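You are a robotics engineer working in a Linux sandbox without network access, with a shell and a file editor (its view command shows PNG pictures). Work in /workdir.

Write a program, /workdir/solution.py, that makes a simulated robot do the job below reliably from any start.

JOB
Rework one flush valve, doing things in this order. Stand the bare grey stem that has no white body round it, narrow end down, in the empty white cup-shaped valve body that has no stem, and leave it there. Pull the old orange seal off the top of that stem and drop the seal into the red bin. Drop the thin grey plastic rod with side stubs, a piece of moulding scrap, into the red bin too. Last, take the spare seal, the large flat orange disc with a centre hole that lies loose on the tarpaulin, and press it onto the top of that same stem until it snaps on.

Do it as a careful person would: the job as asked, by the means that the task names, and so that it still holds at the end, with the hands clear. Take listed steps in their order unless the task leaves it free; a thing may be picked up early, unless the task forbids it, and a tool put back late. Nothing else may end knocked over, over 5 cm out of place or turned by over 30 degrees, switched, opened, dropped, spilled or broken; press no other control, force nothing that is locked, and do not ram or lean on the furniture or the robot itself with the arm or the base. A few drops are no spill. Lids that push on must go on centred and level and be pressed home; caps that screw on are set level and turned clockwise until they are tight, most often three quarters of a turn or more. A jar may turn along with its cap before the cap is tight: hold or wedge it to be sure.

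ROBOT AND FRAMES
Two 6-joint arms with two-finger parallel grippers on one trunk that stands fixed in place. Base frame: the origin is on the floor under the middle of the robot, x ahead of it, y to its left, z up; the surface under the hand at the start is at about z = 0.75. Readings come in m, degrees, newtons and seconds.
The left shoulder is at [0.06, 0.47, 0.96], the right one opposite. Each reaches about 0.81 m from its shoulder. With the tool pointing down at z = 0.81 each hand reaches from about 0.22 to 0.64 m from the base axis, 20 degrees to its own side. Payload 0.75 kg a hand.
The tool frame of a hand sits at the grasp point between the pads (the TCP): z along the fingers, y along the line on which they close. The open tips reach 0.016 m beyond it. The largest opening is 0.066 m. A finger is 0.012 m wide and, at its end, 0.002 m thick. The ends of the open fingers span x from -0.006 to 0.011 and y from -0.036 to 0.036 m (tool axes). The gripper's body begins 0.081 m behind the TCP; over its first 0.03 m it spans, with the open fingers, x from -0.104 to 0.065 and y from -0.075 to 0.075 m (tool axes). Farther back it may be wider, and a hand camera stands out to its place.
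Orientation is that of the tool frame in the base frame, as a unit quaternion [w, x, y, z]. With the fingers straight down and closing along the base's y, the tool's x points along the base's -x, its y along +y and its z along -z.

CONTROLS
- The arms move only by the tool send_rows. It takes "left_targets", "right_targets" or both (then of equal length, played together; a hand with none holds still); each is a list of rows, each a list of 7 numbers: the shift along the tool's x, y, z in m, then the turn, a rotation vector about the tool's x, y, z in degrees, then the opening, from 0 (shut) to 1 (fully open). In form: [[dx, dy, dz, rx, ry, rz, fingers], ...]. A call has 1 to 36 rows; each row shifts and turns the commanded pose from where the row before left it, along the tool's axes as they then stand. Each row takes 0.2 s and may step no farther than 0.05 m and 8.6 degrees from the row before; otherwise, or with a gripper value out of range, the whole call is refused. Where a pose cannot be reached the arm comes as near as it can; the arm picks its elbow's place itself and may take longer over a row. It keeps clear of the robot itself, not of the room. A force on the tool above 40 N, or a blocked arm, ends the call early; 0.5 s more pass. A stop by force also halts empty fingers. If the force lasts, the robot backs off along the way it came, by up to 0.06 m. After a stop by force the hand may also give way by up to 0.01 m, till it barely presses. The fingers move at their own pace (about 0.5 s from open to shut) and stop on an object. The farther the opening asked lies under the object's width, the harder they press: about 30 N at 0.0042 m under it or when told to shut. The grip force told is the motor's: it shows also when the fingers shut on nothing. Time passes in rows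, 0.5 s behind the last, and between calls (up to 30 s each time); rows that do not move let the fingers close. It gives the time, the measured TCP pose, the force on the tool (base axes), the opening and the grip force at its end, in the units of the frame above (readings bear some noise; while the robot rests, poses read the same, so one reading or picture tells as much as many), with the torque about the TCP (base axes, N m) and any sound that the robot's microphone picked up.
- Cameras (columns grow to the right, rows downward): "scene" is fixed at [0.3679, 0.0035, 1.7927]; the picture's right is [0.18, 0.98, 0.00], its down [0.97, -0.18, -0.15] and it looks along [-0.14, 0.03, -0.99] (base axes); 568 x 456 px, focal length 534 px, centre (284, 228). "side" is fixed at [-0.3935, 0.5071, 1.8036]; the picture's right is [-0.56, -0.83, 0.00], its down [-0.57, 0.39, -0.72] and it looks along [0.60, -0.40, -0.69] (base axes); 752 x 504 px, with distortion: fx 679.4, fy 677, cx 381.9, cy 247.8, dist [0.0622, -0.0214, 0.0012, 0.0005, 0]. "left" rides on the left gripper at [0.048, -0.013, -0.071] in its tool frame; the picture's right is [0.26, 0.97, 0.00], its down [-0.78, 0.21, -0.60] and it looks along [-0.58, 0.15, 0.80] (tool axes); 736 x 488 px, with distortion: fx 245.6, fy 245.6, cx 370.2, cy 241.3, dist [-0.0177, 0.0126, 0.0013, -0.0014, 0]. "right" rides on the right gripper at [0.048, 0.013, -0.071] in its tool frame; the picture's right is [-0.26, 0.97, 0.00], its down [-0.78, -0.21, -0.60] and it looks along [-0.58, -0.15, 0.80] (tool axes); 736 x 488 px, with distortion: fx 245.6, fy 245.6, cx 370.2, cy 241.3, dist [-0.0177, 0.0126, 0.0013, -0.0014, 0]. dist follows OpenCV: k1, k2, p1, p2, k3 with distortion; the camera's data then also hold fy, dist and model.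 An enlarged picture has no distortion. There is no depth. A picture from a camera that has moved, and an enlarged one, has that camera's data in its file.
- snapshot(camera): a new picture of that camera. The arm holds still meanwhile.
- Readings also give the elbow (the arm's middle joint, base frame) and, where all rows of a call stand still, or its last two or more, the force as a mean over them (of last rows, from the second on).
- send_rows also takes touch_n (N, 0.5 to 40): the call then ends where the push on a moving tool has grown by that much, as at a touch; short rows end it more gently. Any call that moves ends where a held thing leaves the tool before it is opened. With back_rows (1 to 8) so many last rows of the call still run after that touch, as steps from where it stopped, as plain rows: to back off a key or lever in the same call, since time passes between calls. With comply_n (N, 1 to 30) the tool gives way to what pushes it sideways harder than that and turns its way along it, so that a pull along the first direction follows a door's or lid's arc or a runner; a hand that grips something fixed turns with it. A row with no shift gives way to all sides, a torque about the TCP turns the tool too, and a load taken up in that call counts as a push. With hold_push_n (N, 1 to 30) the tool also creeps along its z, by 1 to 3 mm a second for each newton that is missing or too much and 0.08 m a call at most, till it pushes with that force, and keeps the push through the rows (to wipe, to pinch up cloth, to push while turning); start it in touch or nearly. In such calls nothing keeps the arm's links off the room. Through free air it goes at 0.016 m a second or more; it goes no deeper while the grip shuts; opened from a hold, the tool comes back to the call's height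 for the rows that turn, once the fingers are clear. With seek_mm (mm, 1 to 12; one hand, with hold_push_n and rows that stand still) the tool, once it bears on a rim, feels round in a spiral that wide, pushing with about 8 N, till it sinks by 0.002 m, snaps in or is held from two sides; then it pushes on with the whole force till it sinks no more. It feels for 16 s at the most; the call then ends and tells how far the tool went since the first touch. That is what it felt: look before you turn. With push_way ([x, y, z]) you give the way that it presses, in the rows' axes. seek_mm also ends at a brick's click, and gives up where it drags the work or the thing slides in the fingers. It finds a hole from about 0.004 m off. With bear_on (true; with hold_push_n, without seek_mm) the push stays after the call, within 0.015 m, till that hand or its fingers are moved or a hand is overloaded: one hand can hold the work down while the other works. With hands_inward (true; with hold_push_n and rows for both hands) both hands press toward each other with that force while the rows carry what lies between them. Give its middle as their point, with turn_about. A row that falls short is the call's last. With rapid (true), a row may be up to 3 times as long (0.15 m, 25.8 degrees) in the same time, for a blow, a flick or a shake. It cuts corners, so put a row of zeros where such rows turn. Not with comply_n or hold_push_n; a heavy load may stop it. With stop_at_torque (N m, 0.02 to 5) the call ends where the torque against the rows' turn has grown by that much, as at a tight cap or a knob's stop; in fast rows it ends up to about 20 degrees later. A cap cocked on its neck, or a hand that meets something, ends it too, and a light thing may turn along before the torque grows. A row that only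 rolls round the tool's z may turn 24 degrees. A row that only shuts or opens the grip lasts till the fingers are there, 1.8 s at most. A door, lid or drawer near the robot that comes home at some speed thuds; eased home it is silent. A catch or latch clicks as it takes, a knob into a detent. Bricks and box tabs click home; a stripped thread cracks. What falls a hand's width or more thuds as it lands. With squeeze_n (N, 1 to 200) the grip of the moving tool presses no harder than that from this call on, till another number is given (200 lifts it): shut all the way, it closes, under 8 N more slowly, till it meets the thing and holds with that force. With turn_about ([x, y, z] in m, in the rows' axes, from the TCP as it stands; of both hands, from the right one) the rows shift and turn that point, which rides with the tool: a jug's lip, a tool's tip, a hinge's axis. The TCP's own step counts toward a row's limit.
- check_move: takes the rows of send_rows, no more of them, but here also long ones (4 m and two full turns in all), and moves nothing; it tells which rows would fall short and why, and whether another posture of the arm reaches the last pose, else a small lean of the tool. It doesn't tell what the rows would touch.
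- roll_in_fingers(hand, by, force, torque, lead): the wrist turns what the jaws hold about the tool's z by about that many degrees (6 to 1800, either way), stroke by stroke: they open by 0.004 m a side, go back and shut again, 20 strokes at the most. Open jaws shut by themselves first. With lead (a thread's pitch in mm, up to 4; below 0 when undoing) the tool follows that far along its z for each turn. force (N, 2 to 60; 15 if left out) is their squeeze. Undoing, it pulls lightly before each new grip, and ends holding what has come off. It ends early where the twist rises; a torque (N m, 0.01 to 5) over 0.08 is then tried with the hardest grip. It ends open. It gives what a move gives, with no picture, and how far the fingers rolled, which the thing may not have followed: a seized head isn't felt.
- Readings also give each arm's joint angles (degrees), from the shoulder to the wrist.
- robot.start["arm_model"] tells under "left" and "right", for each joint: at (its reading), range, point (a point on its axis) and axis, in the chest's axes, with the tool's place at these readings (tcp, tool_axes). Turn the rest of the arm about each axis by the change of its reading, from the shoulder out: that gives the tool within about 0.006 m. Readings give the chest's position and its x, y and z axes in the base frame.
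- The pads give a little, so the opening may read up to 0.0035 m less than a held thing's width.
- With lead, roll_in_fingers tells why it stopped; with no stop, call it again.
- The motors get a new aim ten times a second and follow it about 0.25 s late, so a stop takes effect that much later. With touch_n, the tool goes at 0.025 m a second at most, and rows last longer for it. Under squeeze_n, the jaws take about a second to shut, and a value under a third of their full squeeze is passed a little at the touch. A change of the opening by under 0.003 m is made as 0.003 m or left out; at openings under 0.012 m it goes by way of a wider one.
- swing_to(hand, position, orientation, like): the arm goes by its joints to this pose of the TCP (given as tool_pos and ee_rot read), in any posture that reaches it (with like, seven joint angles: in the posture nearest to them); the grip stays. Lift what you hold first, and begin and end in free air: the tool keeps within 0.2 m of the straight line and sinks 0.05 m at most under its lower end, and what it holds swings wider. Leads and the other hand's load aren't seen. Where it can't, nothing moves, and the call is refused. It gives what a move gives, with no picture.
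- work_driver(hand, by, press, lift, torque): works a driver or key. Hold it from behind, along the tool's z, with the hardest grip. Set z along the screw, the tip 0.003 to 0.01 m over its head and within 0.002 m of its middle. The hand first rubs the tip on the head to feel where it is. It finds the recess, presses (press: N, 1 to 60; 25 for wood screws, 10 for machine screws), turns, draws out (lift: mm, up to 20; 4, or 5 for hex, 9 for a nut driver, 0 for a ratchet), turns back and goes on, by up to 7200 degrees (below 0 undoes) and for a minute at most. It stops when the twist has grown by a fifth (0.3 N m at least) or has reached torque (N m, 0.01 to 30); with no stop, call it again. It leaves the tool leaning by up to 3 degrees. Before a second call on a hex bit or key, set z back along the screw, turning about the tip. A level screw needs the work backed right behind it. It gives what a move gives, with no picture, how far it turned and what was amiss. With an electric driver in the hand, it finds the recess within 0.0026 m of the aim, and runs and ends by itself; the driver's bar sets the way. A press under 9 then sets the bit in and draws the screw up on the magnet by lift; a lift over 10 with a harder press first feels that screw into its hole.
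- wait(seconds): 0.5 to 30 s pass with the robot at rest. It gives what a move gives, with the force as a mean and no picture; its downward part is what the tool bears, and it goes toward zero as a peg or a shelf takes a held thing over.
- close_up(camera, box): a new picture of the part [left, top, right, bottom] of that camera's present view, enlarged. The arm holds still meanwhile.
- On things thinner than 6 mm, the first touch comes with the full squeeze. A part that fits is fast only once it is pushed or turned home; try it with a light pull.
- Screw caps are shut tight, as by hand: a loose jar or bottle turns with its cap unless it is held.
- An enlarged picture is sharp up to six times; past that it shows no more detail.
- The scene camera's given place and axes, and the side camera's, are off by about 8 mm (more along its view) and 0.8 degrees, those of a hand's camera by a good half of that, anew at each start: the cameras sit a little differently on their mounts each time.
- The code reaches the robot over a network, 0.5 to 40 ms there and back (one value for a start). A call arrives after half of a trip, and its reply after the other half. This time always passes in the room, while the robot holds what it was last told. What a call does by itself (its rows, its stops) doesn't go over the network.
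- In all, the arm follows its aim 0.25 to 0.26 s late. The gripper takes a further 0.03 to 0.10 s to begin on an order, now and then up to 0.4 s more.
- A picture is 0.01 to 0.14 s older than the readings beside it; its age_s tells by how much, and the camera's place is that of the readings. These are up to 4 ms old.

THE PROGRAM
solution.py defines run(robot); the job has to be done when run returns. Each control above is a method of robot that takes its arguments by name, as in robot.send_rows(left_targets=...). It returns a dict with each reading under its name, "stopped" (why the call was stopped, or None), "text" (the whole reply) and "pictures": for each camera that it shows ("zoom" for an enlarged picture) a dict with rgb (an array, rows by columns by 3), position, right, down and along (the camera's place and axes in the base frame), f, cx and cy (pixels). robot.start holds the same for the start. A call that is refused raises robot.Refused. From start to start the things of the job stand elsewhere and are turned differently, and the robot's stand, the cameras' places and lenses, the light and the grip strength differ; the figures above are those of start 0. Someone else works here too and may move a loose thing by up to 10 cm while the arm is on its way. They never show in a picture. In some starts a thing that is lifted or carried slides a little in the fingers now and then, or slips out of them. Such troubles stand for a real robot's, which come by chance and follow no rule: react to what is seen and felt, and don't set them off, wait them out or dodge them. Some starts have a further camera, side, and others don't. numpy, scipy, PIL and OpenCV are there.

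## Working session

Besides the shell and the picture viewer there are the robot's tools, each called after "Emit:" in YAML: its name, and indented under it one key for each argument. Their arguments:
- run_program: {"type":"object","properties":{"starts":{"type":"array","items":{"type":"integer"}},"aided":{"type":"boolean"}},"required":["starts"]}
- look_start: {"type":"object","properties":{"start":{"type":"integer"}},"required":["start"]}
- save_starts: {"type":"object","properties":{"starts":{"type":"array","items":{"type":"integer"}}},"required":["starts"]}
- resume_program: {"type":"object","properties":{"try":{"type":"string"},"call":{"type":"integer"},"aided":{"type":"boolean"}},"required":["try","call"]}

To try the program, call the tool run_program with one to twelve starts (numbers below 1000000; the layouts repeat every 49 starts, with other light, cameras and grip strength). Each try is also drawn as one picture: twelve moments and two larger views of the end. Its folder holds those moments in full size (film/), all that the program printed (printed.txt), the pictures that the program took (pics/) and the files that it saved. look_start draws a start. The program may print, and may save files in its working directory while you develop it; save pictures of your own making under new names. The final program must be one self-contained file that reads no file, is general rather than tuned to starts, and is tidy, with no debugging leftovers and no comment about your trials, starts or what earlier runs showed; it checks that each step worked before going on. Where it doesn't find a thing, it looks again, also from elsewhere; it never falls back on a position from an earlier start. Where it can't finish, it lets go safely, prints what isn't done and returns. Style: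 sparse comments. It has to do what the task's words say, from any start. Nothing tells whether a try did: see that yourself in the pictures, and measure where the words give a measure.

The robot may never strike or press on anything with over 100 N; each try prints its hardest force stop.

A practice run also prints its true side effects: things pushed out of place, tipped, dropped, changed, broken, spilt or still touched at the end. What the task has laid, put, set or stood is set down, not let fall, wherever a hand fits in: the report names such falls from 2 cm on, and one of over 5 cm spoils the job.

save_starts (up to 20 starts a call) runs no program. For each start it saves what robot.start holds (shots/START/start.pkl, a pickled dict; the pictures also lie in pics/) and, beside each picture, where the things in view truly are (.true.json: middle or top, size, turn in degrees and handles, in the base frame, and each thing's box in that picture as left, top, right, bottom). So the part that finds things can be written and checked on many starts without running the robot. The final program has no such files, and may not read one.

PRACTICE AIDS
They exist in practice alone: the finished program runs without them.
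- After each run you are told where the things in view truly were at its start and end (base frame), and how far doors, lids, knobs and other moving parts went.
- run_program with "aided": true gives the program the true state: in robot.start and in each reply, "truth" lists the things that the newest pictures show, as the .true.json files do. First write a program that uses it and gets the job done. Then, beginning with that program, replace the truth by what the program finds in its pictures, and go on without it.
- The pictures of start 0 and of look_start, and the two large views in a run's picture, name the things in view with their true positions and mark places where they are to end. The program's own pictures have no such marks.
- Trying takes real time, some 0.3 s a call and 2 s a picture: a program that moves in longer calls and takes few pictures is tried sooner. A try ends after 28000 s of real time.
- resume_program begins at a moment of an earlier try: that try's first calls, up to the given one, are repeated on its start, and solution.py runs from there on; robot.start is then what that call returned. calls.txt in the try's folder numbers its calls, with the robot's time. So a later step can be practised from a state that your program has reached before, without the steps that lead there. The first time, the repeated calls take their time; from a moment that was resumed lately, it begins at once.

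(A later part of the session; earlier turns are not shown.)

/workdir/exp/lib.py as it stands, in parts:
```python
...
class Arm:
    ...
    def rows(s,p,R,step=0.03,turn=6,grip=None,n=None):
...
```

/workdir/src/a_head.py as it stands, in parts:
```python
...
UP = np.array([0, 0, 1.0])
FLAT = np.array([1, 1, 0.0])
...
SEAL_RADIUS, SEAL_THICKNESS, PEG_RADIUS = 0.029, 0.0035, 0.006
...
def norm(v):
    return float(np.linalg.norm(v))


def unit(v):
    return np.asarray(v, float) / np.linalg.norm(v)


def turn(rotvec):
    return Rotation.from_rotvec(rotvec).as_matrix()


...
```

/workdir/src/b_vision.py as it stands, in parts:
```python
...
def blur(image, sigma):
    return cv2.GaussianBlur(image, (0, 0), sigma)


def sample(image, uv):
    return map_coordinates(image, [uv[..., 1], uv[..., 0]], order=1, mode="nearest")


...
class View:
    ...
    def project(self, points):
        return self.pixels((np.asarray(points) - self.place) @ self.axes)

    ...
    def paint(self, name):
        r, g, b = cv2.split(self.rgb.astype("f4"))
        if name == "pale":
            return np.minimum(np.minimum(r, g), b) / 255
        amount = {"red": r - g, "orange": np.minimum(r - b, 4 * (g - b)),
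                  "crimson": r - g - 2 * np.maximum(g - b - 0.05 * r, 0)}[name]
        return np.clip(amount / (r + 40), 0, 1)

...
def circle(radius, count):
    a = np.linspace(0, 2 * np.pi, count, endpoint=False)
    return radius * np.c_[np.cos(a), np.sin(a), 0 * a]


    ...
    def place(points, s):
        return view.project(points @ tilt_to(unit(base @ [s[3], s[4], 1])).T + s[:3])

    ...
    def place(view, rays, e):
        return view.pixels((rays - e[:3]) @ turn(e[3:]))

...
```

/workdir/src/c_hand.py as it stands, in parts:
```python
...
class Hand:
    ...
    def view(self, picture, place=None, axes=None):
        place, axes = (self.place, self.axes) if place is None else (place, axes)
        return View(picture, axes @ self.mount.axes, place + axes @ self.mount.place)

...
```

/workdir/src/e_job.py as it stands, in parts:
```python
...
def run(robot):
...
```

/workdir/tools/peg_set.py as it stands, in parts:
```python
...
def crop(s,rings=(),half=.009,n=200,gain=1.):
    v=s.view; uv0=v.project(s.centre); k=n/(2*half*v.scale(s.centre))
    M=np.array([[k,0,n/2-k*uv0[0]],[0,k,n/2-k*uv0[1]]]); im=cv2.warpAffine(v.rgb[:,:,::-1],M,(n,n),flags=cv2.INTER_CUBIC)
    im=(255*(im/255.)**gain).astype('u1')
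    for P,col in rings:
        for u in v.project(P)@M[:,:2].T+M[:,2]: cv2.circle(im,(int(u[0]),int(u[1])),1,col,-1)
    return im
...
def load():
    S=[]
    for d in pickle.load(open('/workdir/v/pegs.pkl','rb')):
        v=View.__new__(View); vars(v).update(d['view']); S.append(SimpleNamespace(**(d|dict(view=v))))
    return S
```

```bash
cd /workdir && sed -n 351,700p src/e_job.py
```

```text
        hand = self.right
        if hand.past_straight:
            back = -bearing(hand.heading(hand.place))
            hand.ease()
            hand.fingers(1)
            height = hand.place[2]
            for _ in range(6):
                hand.nudge(0.01 * back + np.clip(height + 0.004 - hand.place[2], 0, 0.012) * UP)
            hand.move(hand.aim + 0.07 * back + 0.06 * UP)
            self.point_down(hand)
        self.park(hand)

    def pull_seal(self):
        """The right hand holds the stem down while the left one pulls."""
        if "old seal" in self.taken:
            return
        left, right = self.left, self.right
        reject_bin, = self.survey("bin")
        spare, rod = self.glance("spare", "sprue")
        loose = [(spare.centre, 0.03)] if spare else []
        loose += [(rod.centre + s * rod.axis, 0.005) for s in np.linspace(-0.05, 0.05, 5)] if rod else []
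        top = self.valve_top(SEAL)
        spot = work_spot(Room(reject_bin, top), left, right, loose)
        if norm(spot - top) > 0.015:
            self.home = top if self.home is None else self.home
            top = self.slide_valve(SEAL, top, spot)
        self.hold_float(top)
        self.grip_top(SEAL, top, tool(left.heading(top), self.pitch_for(top)))
        self.link.heard, seal_start, float_start = "", left.place[2], right.place[2]
        try:
            right.nudge(-0.03 * UP)
            for _ in range(40):
                if "pop" in self.link.heard or left.place[2] - seal_start > 0.008:
                    break
                left.nudge(0.003 * UP)
                if right.place[2] > float_start + 0.001 and norm(right.force) < 34:
                    right.nudge(-0.006 * UP)
        finally:
            if "pop" in self.link.heard:
                self.load = "old seal"
                self.taken[self.load] += 1
        need(self.load, "the old seal does not come off")
        left.track(left.place + 0.03 * UP, left.axes, 0.01, 0.01)
        self.rise(left, CLEAR_HEIGHT + 0.03)
        self.withdraw_right()

    def slide_home(self):
        top = self.valve_top(FLANGE)
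        if self.home is not None and norm((top - self.home) * FLAT) > 0.018:
            top = self.slide_valve(FLANGE, top, self.home * FLAT + top[2] * UP)
            need(norm((top - self.home) * FLAT) < 0.03, "the valve is not back in its place")

    # -- the bin

    def drop_in_bin(self):
        hand, reject_bin = self.left, self.seen["bin"]
        towards = unit((hand.shoulder - reject_bin.centre) * FLAT)
        target = reject_bin.centre + 0.035 * towards + (BIN_SIZE[2] + 0.055) * UP
        for pitch in range(25, 60, 5):
            axes = tool(hand.heading(target), pitch)
            place = target - axes @ self.held.offset * FLAT
            if hand.stretch(place, axes) < STRETCH:
                break
        entry = place * FLAT + (CLEAR_HEIGHT + 0.02) * UP
        while hand.stretch(entry, axes) > STRETCH:
            entry = entry + 0.01 * towards
        self.rise(hand, CLEAR_HEIGHT + 0.02)
        hand.move(entry, axes)
        hand.move(place + 0.008 * UP)
        need(not bin_has_moved(View(self.link.snapshot("scene")), reject_bin), "the bin has moved")
        need(hand.holding, "the fingers are empty")
        self.load = None
        hand.fingers(1)
        hand.move(entry + 0.02 * UP)

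    def scrap(self, name, take):
        if self.troubles or not self.load:
            self.survey("bin")
        if not self.load:
            piece, = self.survey(name)
            if piece.binned:
                return
            take(name, piece)
        self.drop_in_bin()
        piece = self.find(name, first(self.views(roam=False)))
        need(not piece or piece.binned, f"the {name} has missed the bin")

    def bin_seal(self):
        self.scrap("old seal", self.take_seal)

    def bin_sprue(self):
        self.scrap("sprue", self.take_sprue)

    # -- flat things

    def pinch(self, name, centre):
        """Shut the fingers on the thing between them and lift it out."""
        hand = self.left
        hand.fingers(0)
        self.grasp.place = hand.place
        self.note_held(centre)
        if hand.holding:
            self.load = name
            self.taken[name] += 1
        self.leave()
        need(hand.holding, f"the {name} is not in the fingers")

    def let_go_flat(self):
        self.left.ease(0)
        self.load = None
        self.left.fingers(self.grasp.gap / FULL_GAP)
        self.leave()

    def locate_sprue(self, rod, span):
        for found in find_rods(self.left.zoom(rod.centre, 0.06 + span), around(rod.centre, 0.06 + span), 0.04):
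            found.axis = found.axis * np.sign(found.axis @ rod.axis)
            unseen = max(0, SPRUE_LENGTH - found.length) / 2
            found.centre += found.axis * np.clip((rod.centre - found.centre) @ found.axis, -unseen, unseen)
            if norm(found.centre - rod.centre) < span and degrees_between(found.axis, rod.axis) < 10:
                return found
        raise Trouble("the sprue is not where it was")

    def take_sprue(self, name, guess):
        hand = self.left
        stem, = self.glance("bare stem")
        place = guess.centre * FLAT + CLEAR_HEIGHT * UP
        while hand.stretch(place, tool(hand.heading(place), 0)) > STRETCH:
            place = place - 0.01 * bearing(hand.heading(place))
        hand.move(place, tool(hand.heading(place), 0))
        rod = self.locate_sprue(guess, 0.045)
        shift = rod.centre - guess.centre
        room = Room(self.seen["bin"], stem.centre if stem else self.valve - shift, guess.clutter, shift)
        self.grasp = grasp = room.choose(hand, rod_grasps(hand, rod, room))
        need(grasp.clearance > 0, "there is no room to take the sprue")
        hand.opening = grasp.gap / FULL_GAP
        self.enter(0.08)
        for height, span in ((0.035, 0.025), (0.018, 0.012)):
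            rod = self.locate_sprue(rod, span)
            place = rod.centre + grasp.from_rod
            hand.track(place + height * UP, grasp.axes, 0.012, 0.0015 + 0.003 * UP)
        hand.touch_down(place, grasp.axes)
        if grasp.rake is not None:
            hand.track(hand.place + grasp.rake, grasp.axes, 0.005, 0.005)
            self.leave()
            raise Trouble("the sprue had to be raked into the open first")
        self.pinch(name, rod.centre)

    def take_seal(self, name, disc):
        """Take a loose seal from the table, or from the stem's top if it has fallen there."""
        hand, centre = self.left, disc.centre
        if centre[2] > TABLE + CUP.height:
            disc = need(self.hover(SEAL, centre, tilt="free"), f"the {name} is not where it was")
            axes = tilt_to(disc.axis) @ tool(hand.heading(centre), self.pitch_for(centre, axis=disc.axis))
            self.grip_top(SEAL, disc.centre, axes, SHALLOW, axis=disc.axis, tilt="free")
            self.load = name
            self.taken[name] += 1
            self.leave()
            return
        self.follow_valve()
        above = self.valve + (SEAL_OVER_RIM + 0.06) * UP
        pitches = [pitch for pitch in range(-10, 36, 5)
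                   if pitch > 20 or hand.stretch(above, tool(hand.heading(above), pitch)) < STRETCH]
        room = Room(self.seen["bin"], self.valve, disc.clutter)
        self.grasp = grasp = room.choose(hand, disc_grasps(hand, centre, pitches))
        need(grasp.clearance > 0, f"there is no room to take the {name}")
        hand.opening = 1
        self.enter(0.12)
        for height, span, slack in ((0.06, 0.045, 0.003), (0.03, 0.015, 0.002), (0.016, 0.01, 0.001)):
            centre = need(hand.locate(SPARE, centre, span), f"the {name} is not where it was").centre
            place = centre - SPARE.height * UP + grasp.offset
            hand.track(place + height * UP, grasp.axes, 0.012, slack + 0.003 * UP)
        hand.touch_down(place, grasp.axes)
        self.pinch(name, centre)

    # -- the spare seal

    def vantage(self, flange, height, share):
        """The nearest pose at this height from which that share of the flange shows past seal and fingers."""
        hand = self.left
        place, axes = self.level_pose(flange + height * UP, tool(hand.heading(flange), 0))
        view, fingers = hand.view(hand.picture, place, axes), finger_points(hand.gap)
        clear = np.pad(np.ones(view.size[::-1] - 12, "f4"), 6)
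        shapes = [fingers[side * fingers[:, 1] > 0] @ axes.T + place for side in (-1, 1)]
        for shape in (*shapes, flange + height * UP + circle(0.03, 24)):
            cv2.fillConvexPoly(clear, cv2.convexHull(view.project(shape).astype("i4")), 0)

        def cost(shift):
            shown = sample(clear, view.project(flange - shift + circle(0.026 + height / 10, 48))).mean()
            return norm(shift) + max(0, share - shown) + 5 * max(0, hand.stretch(place + shift, axes) - STRETCH)

        shifts = [far * bearing(k * np.pi / 18) for far in np.arange(0.02, 0.15, 0.005) for k in range(36)]
        return place + min(shifts, key=cost), axes

    def approach_peg(self):
        """Look at the bare stem past the held seal, from nearer each time."""
        hand, flange = self.left, self.valve + (FLANGE.height - CUP.height) * UP
        self.rise(hand, CLEAR_HEIGHT + 0.02)
        self.held_seal()
        hand.move(*self.vantage(flange, 0.095, 0.9))
        flange = need(hand.locate(FLANGE, flange, 0.04, 0.5), "the stem is not where it was").centre
        self.held_seal()
        for height, share, tilt in ((0.05, 0.85, "level"), (0.042, 0.62, "known")):
            hand.track(*self.vantage(flange, height, share), 0.02, 0.003)
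            flange = need(hand.locate(FLANGE, flange, 0.012, 0.55 * share, tilt=tilt), "the stem has moved").centre
        self.valve = flange - (FLANGE.height - CUP.height) * UP
        return flange + PEG_OVER_FLANGE * UP

    def press_on(self, peg):
        """Land the seal's hole on the peg and press once it is centred; False if it is upside down."""
        hand = self.left
        axes, drift, refusals = tool(hand.heading(peg), 0), np.zeros(3), 0
        for landing in range(15):
            for gap in (0.006, 0.003)[landing > 0:]:
                above = peg - drift + (RESTING_OVER_PEG + gap) * UP
                hand.track(*self.level_pose(above, axes), 0.012, 0.0006 + 0.0006 * UP)
                peg = need(find_peg(self.held_seal(0.003), peg[2]), "the peg is not seen under the seal").centre
            place, axes = self.level_pose(peg - drift + RESTING_OVER_PEG * UP, axes)
            free = hand.bear_down(place, axes, 6, until="snap")
            seal, miss = self.held_seal(0.003), np.zeros(3)
            if not has_sunk(seal):
                peg[2] = seal.centre[2] - RESTING_OVER_PEG
                under = find_peg(seal, peg[2])
                miss = (seal.centre - under.centre) * FLAT if under else miss
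                drift = np.clip(drift + 0.4 * miss, -0.001, 0.001)
            if norm(miss) < 0.0008:
                hand.push(free + 27 + 3 * refusals, "snap")
            hand.ease()
            if "snap" in self.link.heard:
                return True
            refusals += norm(miss) < 0.0008 and has_sunk(self.held_seal(0.003))
            if refusals and self.taken["spare"] > 1:
                return False
        raise Trouble("the spare seal does not snap on")

    def turn_over(self):
        """Take the seal off the peg with the hand leaning back, stand it on edge and lay it over."""
        hand, top = self.left, self.valve + SEAL_OVER_RIM * UP
        self.let_go_top()
        for swivel in np.radians(range(0, 121, 15)):
            axes = tool(hand.heading(top) + swivel, -35)
            if hand.reaches(top + 0.025 * UP - 0.07 * axes[:, 2], axes):
                break
        self.grip_top(SEAL, top, axes, SHALLOW)
        self.load = "spare"
        self.leave()
        room = Room(self.seen["bin"], top, self.seen["spare"].clutter)
        self.grasp = grasp = room.choose(hand, disc_grasps(hand, top + 0.15 * bearing(0.5), [48]))
        need(grasp.clearance > 0, "there is no room to turn the spare seal over")
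        self.enter(0.06)
        hand.bear_down(grasp.place + 0.02 * UP, grasp.axes, 5)
        arc = [SEAL_RADIUS * (np.cos(a) * bearing(grasp.heading) + np.sin(a) * UP)
               for a in np.radians(np.minimum(range(83, 171, 5), 155))]
        self.load, edge = None, hand.place - arc[0] - 0.001 * UP
        for centre in arc:
            hand.nudge((edge + centre - hand.place) * (FLAT if hand.force[2] > 18 else 1), grasp.axes)
        self.let_go_flat()

    def fit_spare(self):
        if not self.snapped:
            if self.load and not self.look_at_held():
                self.put_back()
            if self.load:
                self.follow_valve()
            else:
                self.take_seal("spare", *self.survey("spare"))
            peg = self.approach_peg()
            self.link.heard = ""
            try:
                if not self.press_on(peg):
                    self.turn_over()
                    raise Trouble("the spare seal was upside down")
            finally:
                if "snap" in self.link.heard:
                    self.snapped, self.load = True, None
            self.let_go_top()
        self.valve_top(SEAL)

    # -- beginning, troubles and the end

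    def prepare(self):
        for hand in (self.right, self.left):
            hand.calibrate()
            self.park(hand)
            if hand.mount.fit < 0.8:
                hand.calibrate()

    def recover(self):
        """Get both hands clear; what the left one carries stays in it."""
        hand = self.left
        if not hand.holding or (self.load != "sprue" and hand.gap < 0.045):
            self.load = None
        hand.ease()
        self.point_down(hand)
        if hand.holding and not self.load and hand.place[2] > TABLE + CUP.height:
            self.let_go_top()
        if self.load == "stem":
            hand.track(hand.place * FLAT + CARRY_HEIGHT * UP, hand.axes, 0.015, 0.02)
        elif hand.place[2] < TABLE + SEAL.height:
            if not self.load and hand.holding:
                hand.fingers(1)
            if hand.place[2] < TABLE + FLANGE.height - 0.02 and norm((hand.place - self.grasp.place) * FLAT) < 0.17:
                self.leave()
            else:
                hand.track(hand.place + 0.05 * UP, hand.axes, 0.01, 0.01)
        self.rise(hand)
        if not self.load:
            hand.fingers(1)
        self.withdraw_right()

    def put_back(self):
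        self.enter(0.03)
        self.left.bear_down(self.grasp.place, self.grasp.axes, 4)
        if self.grasp.place[2] > TABLE + CUP.height:
            self.let_go_top()
        else:
            self.let_go_flat()

    def finish(self):
        if self.load:
            self.put_back()
        self.park(self.left)

    def attempt(self, step, troubled=False):
        for self.troubles in range(TRIES):
            try:
                if troubled or self.troubles:
                    self.recover()
                step()
                return True
            except Trouble as trouble:
                print(f"Trouble: {trouble}.")
        return False


def run(robot):
    job = Job(robot)
    steps = [("getting ready", job.prepare),
             ("standing the stem in its body", job.stand_stem),
             ("pulling the old seal off", job.pull_seal),
             ("dropping the old seal into the bin", job.bin_seal),
             ("sliding the valve back to its place", job.slide_home),
             ("dropping the sprue into the bin", job.bin_sprue),
             ("pressing the spare seal on", job.fit_spare)]
    while steps and job.attempt(steps[0][1]):
        steps.pop(0)
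    left_over = [name for name, _ in steps]
    if not job.attempt(job.finish, troubled=bool(steps)):
        left_over.append("taking the hands away")
    print("Not done: " + "; ".join(left_over) + "." if left_over else "Done.")
```

```bash
cd /workdir && cat > tools/t_peg3.py <<'E'
from tools.peg_set import *
def support_fn(view,seal,z,wrim,wcol,soft=0.5,d=0.00025):
    out=circle(1,72); image=np.log(blur(view.paint('pale'),0.8)+0.05)
    def ring(centres,radius,drop):
        rays=centres[:,None]+radius*out-drop*UP-view.place; seen=True
        for face in (-.5,.5):
            hole=seal.centre+face*SEAL_THICKNESS*seal.axis-view.place
            through=rays*(hole@seal.axis/(rays@seal.axis))[...,None]
            seen=seen&(np.linalg.norm(through-hole,axis=-1)<PEG_RADIUS-0.0003)
        inner,outer=(sample(image,view.project(view.place+rays+k*out)) for k in (-d,d))
        return inner-outer,seen,rays
    def support(c):
        a,s,_=ring(c,PEG_RADIUS,0); b,t,rays=ring(c,.0095,.0035)
        # collar edge hidden by the peg itself?
        top=rays*((z-view.place[2])/rays[...,2])[...,None]+view.place
        t=t&(np.linalg.norm((top-c[:,None])[...,:2],axis=-1)>PEG_RADIUS+.0003)
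        return wrim*(np.tanh(a/soft)*s).sum(1)+wcol*(np.tanh(-b/soft)*t).sum(1)
    return support
def search(support,seal,z,first=.008):
    best=seal.centre*FLAT+z*UP
    for span,step in ((first,.00025),(.0005,.00005)):
        x,y=np.mgrid[-span:span+1e-9:step,-span:span+1e-9:step].reshape(2,-1)
        c=best+np.c_[x,y,0*x]; sc=support(c); best=c[sc.argmax()]
    return best,sc.max()
E
python3 - <<'E'
from tools.t_peg3 import *
S=load()
for s in S[:14]: print(s.run,s.t,np.round(s.centre,4),s.said[:100])
E
```

```text
042_start1065 397.4 [0.3543 0.2216 0.9954] peg [-1.2 -1.2 -8.3]
042_start1065 401.2 [0.3527 0.2204 0.9923] peg [ 0.4  0.  -5.2]
042_start1065 404.3 [0.3544 0.2193 0.9888] peg [-1.   1.3 -3.2]
042_start1065 413.3 [0.3522 0.2212 0.992 ] peg [ 1.7 -0.8 -6.4]
042_start1065 422.3 [0.3541 0.2207 0.9854] sunk
042_start1070 378.6 [0.3528 0.2189 0.9961] peg [ 0.1  5.8 -9. ]
042_start1070 387.3 [0.3527 0.2242 0.9939] peg [ 0.1 -4.5 -6.8]
042_start1070 394.2 [0.3539 0.218  0.9897] peg [-0.5  1.4 -3.2]
042_start1070 407.1 [0.3541 0.218  0.9943] peg [-0.1  4.7 -7.9]
042_start1070 409.6 [0.3533 0.2228 0.9899] peg [ 0.5 -3.  -3.2]
042_start1070 419.7 [0.3539 0.2219 0.994 ] peg [-0.4 -2.3 -7.3]
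042_start1070 425.1 [0.3547 0.2172 0.9895] peg [-1.3  2.2 -3.2]
042_start1070 430.5 [0.3534 0.22   0.9915] peg [ 0.3 -0.5 -5.2]
042_start1070 435.2 [0.3535 0.2195 0.9898] peg [-1.3  0.3 -3.2]
```

```bash
cd /workdir && python3 - <<'E'
from tools.t_peg3 import *
S=load(); rows=[]; tiles=[]
last={}
for s in S:
    m=re.findall(r'-?\d+\.?\d*',s.said)
    if 'sunk' in s.said: continue
    if len(m)>=3: last[s.run]=s.centre[2]+float(m[2])/1000
    z=last.get(s.run,s.centre[2]-.0085)
    a,sa=search(support_fn(s.view,s,z,1,0),s,z)
    b,sb=search(support_fn(s.view,s,z,1,1),s,z)
    s.z=z; s.a=a; s.b=b; s.sa=sa; s.sb=sb
    rows.append(s)
diff=[s for s in rows if norm(s.a-s.b)>.0006]
print(len(rows),len(diff))
for k,s in enumerate(diff):
    im=crop(s,[(s.a+circle(.006,24),(0,0,255)),(s.b+circle(.006,24),(0,255,0)),(s.b-.0035*UP+circle(.0095,36),(255,128,0))],n=220)
    cv2.putText(im,f'{s.run[-4:]} {s.t:.0f} h{(s.centre[2]-s.z)*1e3:.1f} {s.sa:.0f} {s.sb:.0f}',(2,12),0,.42,(255,255,255),1)
    tiles.append(im)
tiles=tiles[:30]
while len(tiles)%6: tiles.append(tiles[0]*0)
cv2.imwrite('v/peg_new.png',np.vstack([np.hstack(tiles[i:i+6]) for i in range(0,len(tiles),6)]))
print(np.percentile([s.sb for s in rows],[0,5,25,50,75,100]))
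E
```

```text
113 7
[11.757  16.9585 22.1109 26.2    32.9145 38.6794]
```

View /workdir/v/peg_new.png

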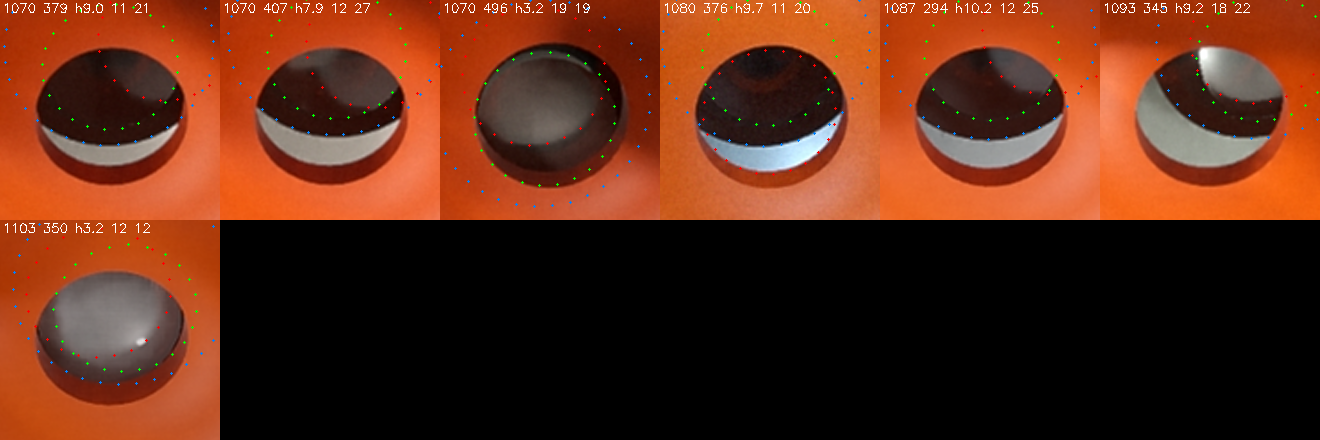

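```bash
cd /workdir && python3 - <<'E'
from tools.t_peg3 import *
S=load(); tiles=[]
last={}
for s in S:
    m=re.findall(r'-?\d+\.?\d*',s.said)
    if 'sunk' in s.said: continue
    if len(m)>=3: last[s.run]=s.centre[2]+float(m[2])/1000
    z=last.get(s.run,s.centre[2]-.0085)
    b,sb=search(support_fn(s.view,s,z,1,1),s,z)
    if s.run.startswith('043') :
        im=crop(s,[(b+circle(.006,24),(0,255,0)),(b-.0035*UP+circle(.0095,36),(255,128,0))],n=170,gain=.7)
        cv2.putText(im,f'{s.run[-4:]} {s.t:.0f} h{(s.centre[2]-z)*1e3:.1f} {sb:.0f}',(2,12),0,.4,(255,255,255),1)
        tiles.append(im)
print(len(tiles))
tiles=tiles[:72]
while len(tiles)%9: tiles.append(tiles[0]*0)
cv2.imwrite('v/peg_new.png',np.vstack([np.hstack(tiles[i:i+9]) for i in range(0,len(tiles),9)]))
E
```

```text
72
```

View /workdir/v/peg_new.png

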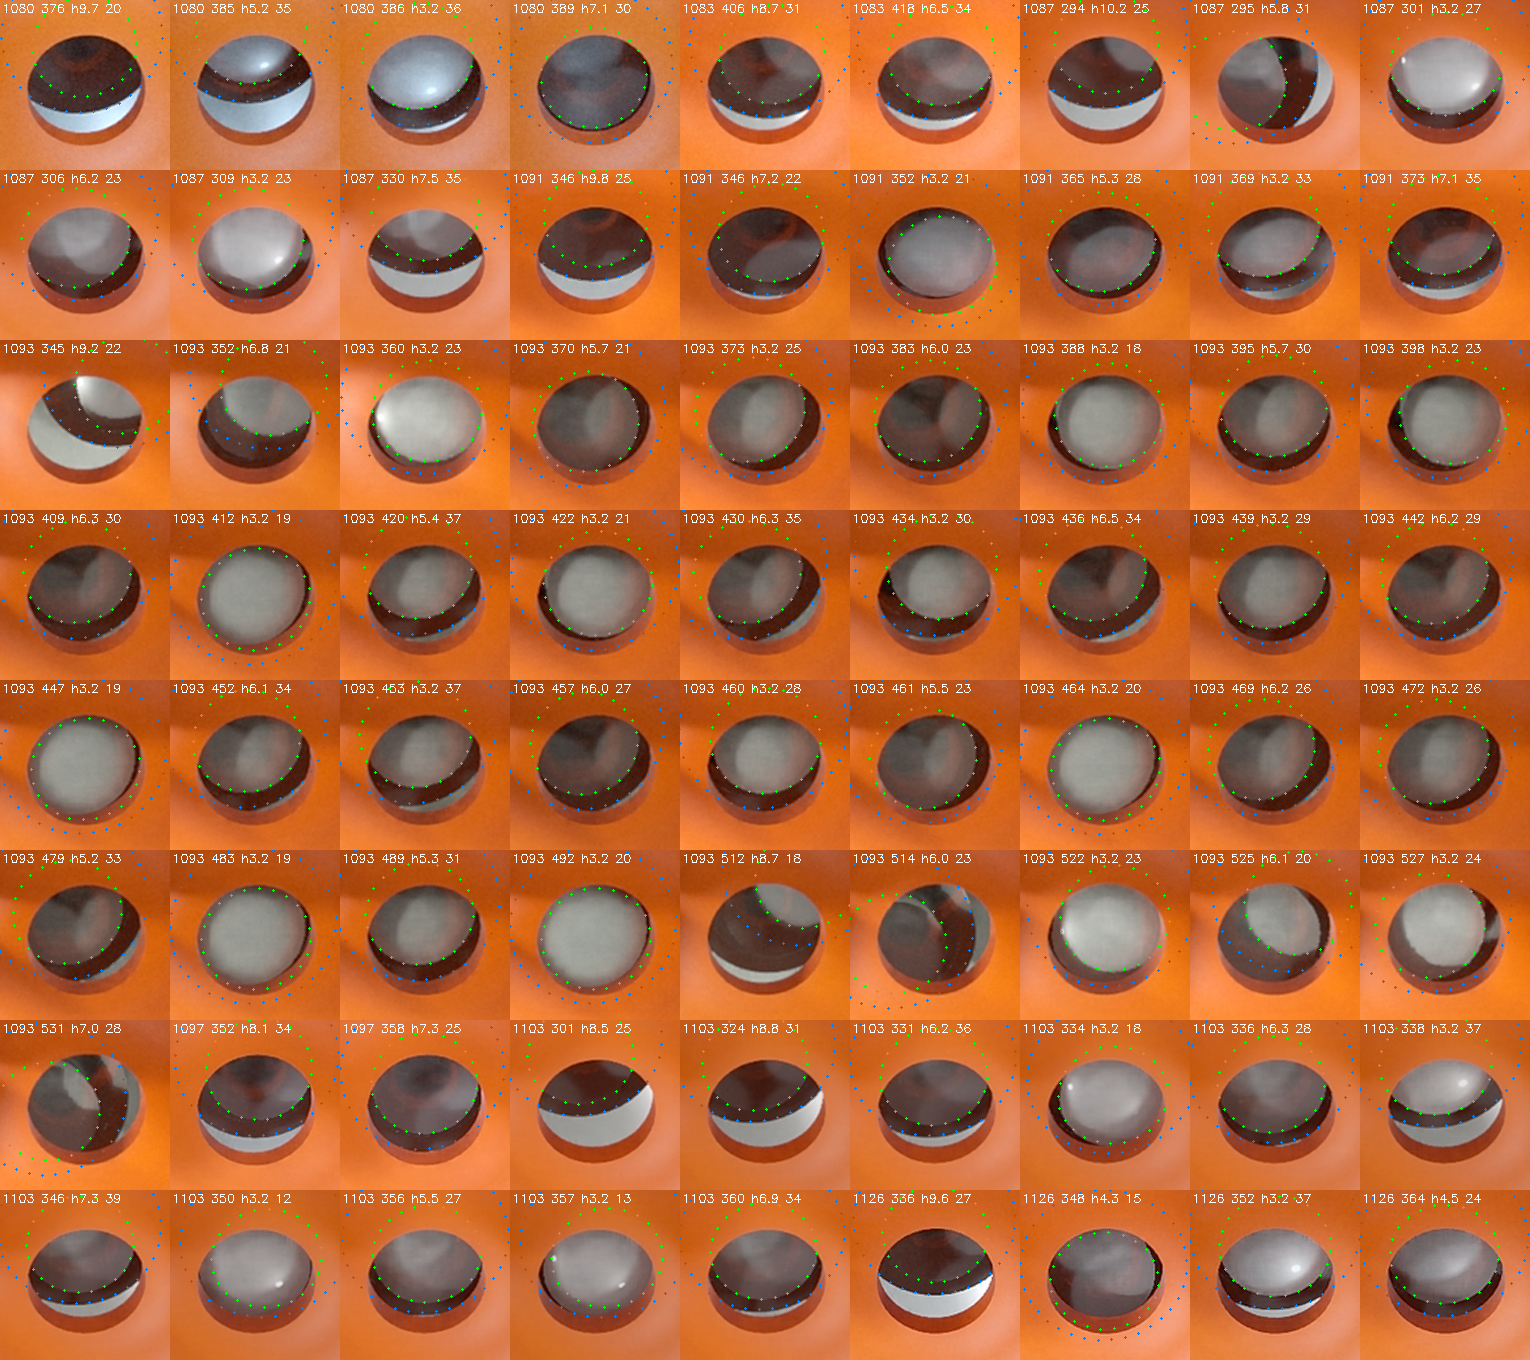

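```bash
cd /workdir && cat tv.sh; ./tv.sh 043_start1093 335 470 | cut -c1-170 | grep -v "^ *[0-9.]* *track" | head -120
```

```text
#!/bin/bash
# ./tv.sh run t0 t1 [grep -v pattern]
awk -v a=$2 -v b=$3 '$1+0>0{t=$1+0} t>=a && t<=b' /workdir/runs/$1/trace.txt | grep -v "${4:-nudge\|ease\|vantage}" | sed 's/ *truth/  truth/; s/ old\[[^]]*\]\/[0-9]*//; s/ rod\[.*//; s/; the commanded pose.*//; s/  */ /g' | cut -c1-150
 335.3 L track [0.3701 0.2074 1.0178] err [-0.1 2.6 1.3] off [ 1. -0.9 2. ] F [ 6.9 -5. -1.8]
 335.3 L locate FLANGE [0.3443 0.2165 0.9631] d [3.6 3.6 1.6] n [0. 0.] fit 0.63
 345.1 L track [0.3442 0.2162 1.0114] err [-0.4 0.1 0.1] off [ 1.9 -1.5 -12.3] F [-11.1 11.2 -5.5]
 345.1 L locate SEAL [0.3439 0.2166 0.997 ] d [ 0. 0. -0.1] n [-0.1 0.1] fit 0.89
 peg [ 0.1 5.3 -9.2]
 352.3 L track [0.3439 0.2216 1.0086] err [0.3 0.1 0.5] off [ 0.4 -1.3 -1.1] F [-1.6 3.3 -8.6]
 352.3 L locate SEAL [0.3443 0.222 0.9947] d [-0. -0. 0.] n [-0. 0.] fit 0.89
 peg [-0.2 2.8 -6.8]
 360.2 L bear at [ 0.4 0.3 -0.9] free 4 F [ 4.3 -3.3 12.6] off [ 0. 1.2 -18.6]
 360.2 L locate SEAL [0.3446 0.225 0.9902] d [-0. -0. 0.] n [-0.5 0.5] fit 0.89
 peg [ 0.3 0.4 -3.2]
 367.3 L locate SEAL [0.3428 0.2249 0.9877] d [-0.1 0. 0.3] n [-3.3 3.6] fit 0.88
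 sunk
 369.5 L track [0.3447 0.224 1.0072] err [ 0.2 -0. -0.5] off [ 3.2 1.4 -11.5] F [-11.8 10.3 -4.8]
 369.5 L locate SEAL [0.3443 0.2251 0.9927] d [ 0. 0.1 -0. ] n [0.3 0.3] fit 0.88
 peg [ 1.6 -1.5 -5.7]
 373.1 L bear at [ 1.2 -0.2 1.1] free 4 F [ 1.3 -1.4 12.3] off [ 0.5 0.9 -20.1]
 373.1 L locate SEAL [0.3472 0.2236 0.9913] d [-0. -0. 0.] n [-0.4 0. ] fit 0.88
 peg [-0.9 -1. -3.2]
 382.6 L track [0.3462 0.2222 1.0083] err [ 0. 0.1 -0.2] off [ 1.3 -1.1 -0.8] F [ 2.9 -3.3 -3.8]
 382.6 L locate SEAL [0.3456 0.2235 0.9941] d [ 0. 0. -0.] n [ 0.3 -0. ] fit 0.90
 peg [ 0.5 -0.6 -6. ]
 388.4 L bear at [-0.4 -0.1 -1.7] free 4 F [ 11.5 -10.6 12.4] off [ 0.3 2.4 -12.3]
 388.4 L locate SEAL [0.3455 0.2226 0.9896] d [-0. -0. 0.] n [-0.2 -0. ] fit 0.90
 peg [ 0.7 0.5 -3.2]
 395.0 L track [0.3467 0.2217 1.0066] err [ 0.3 -0.6 -0.5] off [ -0.4 0.4 -13.2] F [-1.8 2.5 1. ]
 395.0 L locate SEAL [0.3466 0.2223 0.9921] d [-0. -0. 0.] n [-0.5 0. ] fit 0.90
 peg [ 0.3 0.3 -5.7]
 397.9 L bear at [ 0.7 -0.2 0.3] free 4 F [ 0.2 0.2 12.1] off [ 2.1 1.4 -19. ]
 397.9 L locate SEAL [0.3476 0.2223 0.9899] d [0. 0. 0.] n [-0.2 0.1] fit 0.89
 peg [ 0.5 1.2 -3.2]
 408.6 L track [0.3476 0.2218 1.0069] err [-0. 0. 0.1] off [ 1.3 2. -4.1] F [-5.4 2.9 -8.7]
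 408.6 L locate SEAL [0.347 0.223 0.993] d [-0. -0. -0.] n [0.2 0.1] fit 0.88
 peg [-0.1 -0.2 -6.3]
 412.3 L bear at [ 0.3 0. -1. ] free 4 F [ 11.2 -12. 11.1] off [ 0.8 2.7 -10. ]
 412.3 L locate SEAL [0.3474 0.2232 0.9889] d [-0. -0. 0.] n [-0.3 0.3] fit 0.89
 peg [ 2. -0.5 -3.2]
 420.2 L track [0.3484 0.2219 1.0059] err [-0.5 -0.4 -0.9] off [ -0.3 2.4 -14.1] F [ 9.6 -9. 11.3]
 420.2 L locate SEAL [0.3473 0.2227 0.991 ] d [0. 0. 0.] n [ 0. -0.] fit 0.92
 peg [-1. 0.4 -5.4]
 421.7 L bear at [-0.3 -0. 0.6] free 11.3 F [ 9.8 -9.5 17.6] off [ 0. 2.3 -16.6]
 421.7 L locate SEAL [0.3471 0.2233 0.9895] d [ 0. 0. -0.] n [ 0. -0.1] fit 0.88
 peg [ 0.5 0.7 -3.2]
 429.7 L track [0.3479 0.2224 1.0065] err [ 0.5 0.2 -0. ] off [ 1.8 -0.3 -12.1] F [-1.8 2.2 0.4]
 429.7 L locate SEAL [0.3478 0.2238 0.9925] d [-0. -0. 0.] n [-0. -0.2] fit 0.88
 peg [-0.7 -1.2 -6.3]
 433.5 L bear at [ 0.9 -1.3 1.2] free 4 F [ 7.9 -7.4 17.9] off [ 0.1 1.9 -20.3]
 433.5 L locate SEAL [0.3491 0.2217 0.9907] d [ 0. -0. -0.] n [-0.3 0.3] fit 0.88
 peg [-1.2 1.8 -3.2]
 436.4 L track [0.3482 0.2225 1.0077] err [-0.4 -0.4 0.2] off [ 2.7 1.4 -8.3] F [-9.3 6.9 -6.4]
 436.4 L locate SEAL [0.3472 0.2233 0.9939] d [-0. 0. -0.] n [ 0.2 -0.1] fit 0.90
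 peg [-0.7 -0.5 -6.5]
 439.4 L bear at [ 0.5 -0.4 -0.1] free 4 F [10.4 -9.9 12.4] off [ 0.9 2.8 -13. ]
 439.4 L locate SEAL [0.3475 0.2233 0.9906] d [-0. -0. 0.] n [0. 0.] fit 0.88
 peg [-0.9 0.3 -3.2]
 442.4 L track [0.3472 0.2226 1.0076] err [ 0.5 -0.6 -0. ] off [ 1.1 0.3 -2.4] F [-1.8 2. -8.3]
 442.4 L locate SEAL [0.3471 0.2232 0.9936] d [ 0. 0. -0.] n [ 0.2 -0.1] fit 0.90
 peg [-0.3 -0.6 -6.2]
 447.4 L bear at [-0.8 -0.4 -1.6] free 4 F [ 11.4 -11.7 10.2] off [ 0.4 2.1 -11.8]
 447.4 L locate SEAL [0.3463 0.2231 0.989 ] d [-0. -0. 0.] n [-0.5 0.3] fit 0.90
 peg [ 2. -0.5 -3.2]
 451.8 L track [0.3483 0.2222 1.006 ] err [ 0.2 -0.3 -0.1] off [ 1.7 1.7 -14.9] F [-2.7 1. 3.4]
 451.8 L locate SEAL [0.3479 0.223 0.9919] d [ 0. 0. -0.] n [0.1 0.1] fit 0.90
 peg [-0.4 -0.3 -6.1]
 453.4 L bear at [ 1. -1.1 1.9] free 4 F [ 5.5 -6. 13.5] off [ 0.5 3.1 -17.9]
 453.4 L locate SEAL [0.3495 0.2223 0.9909] d [-0. -0. -0.] n [-0.2 0.4] fit 0.89
 peg [-2.1 0.5 -3.2]
 457.2 L track [0.3482 0.2226 1.0079] err [-0.3 -0.4 -0.3] off [ 1.8 -0.7 -10. ] F [-9.1 7.8 -5.3]
 457.2 L locate SEAL [0.3473 0.2234 0.9936] d [0. 0. 0.] n [ 0.3 -0.2] fit 0.90
 peg [-0.3 -0.6 -6. ]
 459.5 L bear at [ 0.4 -0.6 -0.3] free 4 F [ 11.1 -11.4 13.2] off [ 0. 1.7 -13. ]
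 459.5 L locate SEAL [0.3475 0.2232 0.9906] d [ 0. 0. -0.] n [-0.2 0.1] fit 0.88
 peg [-1. 0.9 -3.2]
 461.1 L track [0.3472 0.2226 1.0076] err [-0.5 0.6 -0.8] off [ 1.3 0.5 -6.9] F [-5.9 5.1 -7.1]
 461.1 L locate SEAL [0.3461 0.2244 0.9928] d [0. 0. 0.] n [ 0.3 -0.3] fit 0.89
 peg [ 0.9 -1.4 -5.5]
 464.0 L bear at [ 0.7 -0.8 -1.5] free 4 F [ 11.7 -11. 10.9] off [ -0.4 2.4 -11.2]
 464.0 L locate SEAL [0.3474 0.2232 0.9891] d [-0. -0. -0.] n [-0.3 0.2] fit 0.90
 peg [ 2. -0.5 -3.2]
 469.2 L track [0.348 0.2226 1.0061] err [-0.1 0.6 -0.1] off [ 1. 2.2 -15.6] F [ 1.7 -3.2 5.2]
 469.2 L locate SEAL [0.3474 0.2243 0.992 ] d [0. 0. 0.] n [-0.1 0.1] fit 0.87
 peg [ 0.1 -1.2 -6.2]
```

```bash
cd /workdir && python3 - <<'E'
from tools.t_peg3 import *
S=load()
for s in S:
    if 'sunk' in s.said or '-3.2]' in s.said:
        away=unit(np.cross(s.axis,np.cross(s.centre-s.view.place,s.axis)))
        zs=np.arange(0.0015,-0.0030,-0.00025)
        red=s.view.paint('red')
        prof=[np.median(sample(red,s.view.project([s.centre+z*s.axis+PEG_RADIUS*turn(a*s.axis)@away for a in np.linspace(-.6,.6,15)]))) for z in zs]
        print(s.run[-4:],f'{s.t:.0f}',f'{s.centre[2]*1e3:.1f}',' '.join(f'{p*100:2.0f}' for p in prof),s.said[:24])
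print(np.round(zs*1e3,2))
E
```

```text
1065 404 988.8 55 55 55 54 54 54 54 53 52 48 39 28 17 11  6  5  7 13 peg [-1.   1.3 -3.2]
1065 422 985.4 44 35 22 12  7  4  2  1  0  0  0  0  0  0  0  0  0  0 sunk
1070 394 989.7 56 57 55 53 53 53 53 53 52 52 50 48 47 45 43 41 38 36 peg [-0.5  1.4 -3.2]
1070 410 989.9 57 57 55 54 54 53 53 53 52 52 51 49 47 47 45 41 37 35 peg [ 0.5 -3.  -3.2]
1070 425 989.5 58 57 56 55 55 55 55 54 53 53 50 42 27 15  8  6  5  5 peg [-1.3  2.2 -3.2]
1070 435 989.8 57 58 56 55 55 55 55 54 54 53 50 43 28 15  9  9 15 24 peg [-1.3  0.3 -3.2]
1070 440 989.6 57 57 55 54 54 54 54 54 54 53 52 50 49 48 48 45 42 40 peg [-0.5 -0.5 -3.2]
1070 465 989.7 57 57 55 54 53 53 53 53 52 51 51 49 46 44 41 36 33 31 peg [ 0.3  1.4 -3.2]
1070 481 989.7 57 57 55 54 54 53 54 53 53 52 52 51 50 48 46 42 40 37 peg [-0.5  0.3 -3.2]
1070 496 990.1 53 50 49 49 48 48 48 48 47 45 43 41 40 38 35 33 31 30 peg [-2.  -0.3 -3.2]
1070 507 986.7 38 28 20 15 11  8  7  6  6  5  5  5  5  5  5  5  5  4 sunk
1071 354 988.8 53 52 52 51 51 51 51 51 51 49 47 45 44 43 40 36 32 29 peg [-0.2  0.3 -3.2]
1071 374 988.3 56 56 55 55 55 55 54 54 54 54 53 51 47 42 37 30 25 24 peg [-0.4 -0.  -3.2]
1071 395 985.0 52 47 37 22 10  4  1  0  0  0  0  0  0  0  0  0  0  0 sunk
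1073 368 988.9 54 52 52 52 52 52 52 52 51 51 48 44 43 38 31 24 23 24 peg [-0.5  0.4 -3.2]
1073 392 989.7 56 53 54 54 53 53 53 53 53 53 52 49 44 40 30 23 21 21 peg [-0.1 -0.6 -3.2]
1074 355 990.7 57 58 58 58 58 58 58 58 58 58 57 52 40 20  8  4  5 11 peg [-0.8  1.3 -3.2]
1074 374 987.3 54 54 51 46 28 16 10  7  5  3  2  2  1  1  1  1  1  1 sunk
1077 565 989.9 56 55 55 54 54 54 54 54 54 53 50 48 48 45 38 32 30 26 peg [ 0.   0.3 -3.2]
1077 589 986.3 53 48 35 16  7  3  1  1  0  0  0  0  0  0  0  0  0  0 sunk
1080 386 989.3 51 50 50 50 50 50 50 50 48 42 32 16  4  0  0  0  0  3 peg [-2.   0.  -3.2]
1080 397 985.6 29 14  3  0  0  0  0  0  0  0  0  0  0  0  0  0  0  0 sunk
1083 422 987.1 44 34 21 11  5  2  0  0  0  0  0  0  0  0  0  0  0  0 sunk
1087 301 990.3 55 53 52 52 52 52 52 52 52 51 50 47 45 43 38 34 32 31 peg [-0.6  0.7 -3.2]
1087 309 991.0 55 53 52 53 53 53 53 52 52 51 50 48 46 45 43 38 34 33 peg [-0.5 -0.5 -3.2]
1087 336 987.8 48 41 27 13  5  2  0  0  0  0  0  0  0  0  0  0  0  0 sunk
1091 352 989.4 54 53 53 53 52 52 52 52 52 51 49 47 45 36 28 23 21 20 peg [ 3.1 -0.  -3.2]
1091 369 989.6 56 56 56 56 55 55 55 56 55 54 51 42 28 14  6  3  1  1 peg [-2.1 -0.5 -3.2]
1091 379 986.5 52 50 48 44 35 22 13  9  6  5  2  1  0  0  0  0  0  0 sunk
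1093 360 990.2 53 51 50 49 49 49 49 50 49 48 47 45 43 39 35 31 26 24 peg [ 0.3  0.4 -3.2]
1093 367 987.7 49 46 44 42 39 31 21 13  8  5  2  1  1  0  0  0  0  0 sunk
1093 373 991.3 54 53 52 52 52 52 52 52 51 49 46 46 47 48 46 43 41 39 peg [-0.9 -1.  -3.2]
1093 388 989.6 52 51 50 50 50 49 49 49 48 47 45 42 39 35 30 26 23 20 peg [ 0.7  0.5 -3.2]
1093 398 989.9 53 51 50 50 50 49 49 49 48 47 45 45 45 43 38 32 26 26 peg [ 0.5  1.2 -3.2]
1093 412 988.9 52 50 49 48 48 48 48 47 46 43 38 31 24 20 18 16 15 14 peg [ 2.  -0.5 -3.2]
1093 422 989.5 52 51 50 50 49 49 49 49 49 47 46 45 44 40 35 29 25 23 peg [ 0.5  0.7 -3.2]
1093 434 990.7 54 53 52 52 52 52 52 51 50 49 45 37 26 18 13 13 20 28 peg [-1.2  1.8 -3.2]
1093 439 990.6 54 52 51 51 51 51 51 50 50 49 47 47 47 47 44 41 39 39 peg [-0.9  0.3 -3.2]
1093 447 989.0 52 50 49 48 48 47 47 46 44 42 37 30 22 19 16 15 14 13 peg [ 2.  -0.5 -3.2]
1093 453 990.9 55 54 53 53 52 52 52 51 51 49 44 37 27 16  9  5  3  2 peg [-2.1  0.5 -3.2]
1093 460 990.6 55 53 52 52 52 52 52 51 51 50 48 47 47 47 46 42 40 39 peg [-1.   0.9 -3.2]
1093 464 989.1 52 51 50 49 49 48 48 47 46 45 42 37 29 23 19 17 16 14 peg [ 2.  -0.5 -3.2]
1093 472 990.9 53 53 52 51 51 51 51 50 50 49 47 46 47 47 45 42 40 39 peg [-0.6 -0.8 -3.2]
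1093 483 988.8 52 50 48 48 48 47 47 46 45 42 35 28 21 18 16 14 13 12 peg [ 2.  -0.5 -3.2]
1093 492 988.2 51 50 49 49 48 47 45 40 34 26 21 17 15 13 12 11 10  9 peg [ 2.  -0.5 -3.2]
1093 522 991.3 52 50 49 48 48 48 47 47 47 46 44 42 39 37 34 30 28 27 peg [ 0.3  1.5 -3.2]
1093 527 991.5 53 52 50 50 50 49 49 49 48 46 45 44 44 44 43 40 38 37 peg [-0.2 -1.5 -3.2]
1093 539 988.4 49 46 42 38 31 20 13  8  4  2  1  0  0  0  0  0  0  0 sunk
1097 363 985.5 47 44 38 25 13  4  1  0  0  0  0  0  0  0  0  0  0  0 sunk
1103 334 991.3 56 55 54 54 54 54 54 54 54 53 52 49 44 37 29 24 22 20 peg [ 1.4  0.5 -3.2]
1103 338 991.1 57 56 56 56 56 55 55 55 55 54 52 43 26 12  5  2  1  1 peg [-3.   0.8 -3.2]
1103 350 991.3 56 55 54 54 54 54 54 53 53 53 53 49 43 35 28 23 22 21 peg [-1.7 -0.3 -3.2]
1103 357 991.0 56 54 54 54 54 53 53 53 53 53 52 48 43 36 28 24 22 22 peg [ 0.5  1.3 -3.2]
1103 363 987.8 51 46 34 18  8  4  2  1  1  0  0  0  0  0  0  0  0  0 sunk
1126 352 990.0 57 55 55 55 54 54 55 54 54 53 51 45 25  9  2  0  0  0 peg [-1.5  0.8 -3.2]
1126 369 986.4 53 49 48 47 41 24  8  1  0  0  0  0  0  0  0  0  0  0 sunk
[ 1.5   1.25  1.    0.75  0.5   0.25  0.   -0.25 -0.5  -0.75 -1.   -1.25 -1.5  -1.75 -2.   -2.25 -2.5  -2.75]
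```

```bash
cd /workdir && python3 - <<'E'
from tools.t_peg3 import *
S=load(); tiles=[]
last={}
def search2(support,seal,z,pen):
    return search(lambda c: support(c)-pen*np.linalg.norm((c-seal.centre)*FLAT,axis=1)*1000,seal,z)
for s in S:
    m=re.findall(r'-?\d+\.?\d*',s.said)
    if 'sunk' in s.said: continue
    if len(m)>=3: last[s.run]=s.centre[2]+float(m[2])/1000
    z=last.get(s.run,s.centre[2]-.0085)
    a,sa=search(support_fn(s.view,s,z,1,1),s,z)
    b,sb=search2(support_fn(s.view,s,z,1,1.3,soft=.3),s,z,1.0)
    s.sb=sb
    if norm(a-b)>.0005 or sb<15:
        im=crop(s,[(a+circle(.006,24),(0,0,255)),(b+circle(.006,24),(0,255,0)),(b-.0035*UP+circle(.0095,36),(255,128,0))],n=220,gain=.7)
        cv2.putText(im,f'{s.run[-4:]} {s.t:.0f} h{(s.centre[2]-z)*1e3:.1f} {sb:.0f}',(2,12),0,.4,(255,255,255),1)
        tiles.append(im)
print(len(tiles),np.percentile([s.sb for s in S if hasattr(s,'sb')],[0,5,25,50,100]))
while len(tiles)%6: tiles.append(tiles[0]*0)
cv2.imwrite('v/peg_new.png',np.vstack([np.hstack(tiles[i:i+6]) for i in range(0,len(tiles),6)]))
E
```

```text
7 [14.2431 17.7656 23.7485 28.476  46.4295]
```

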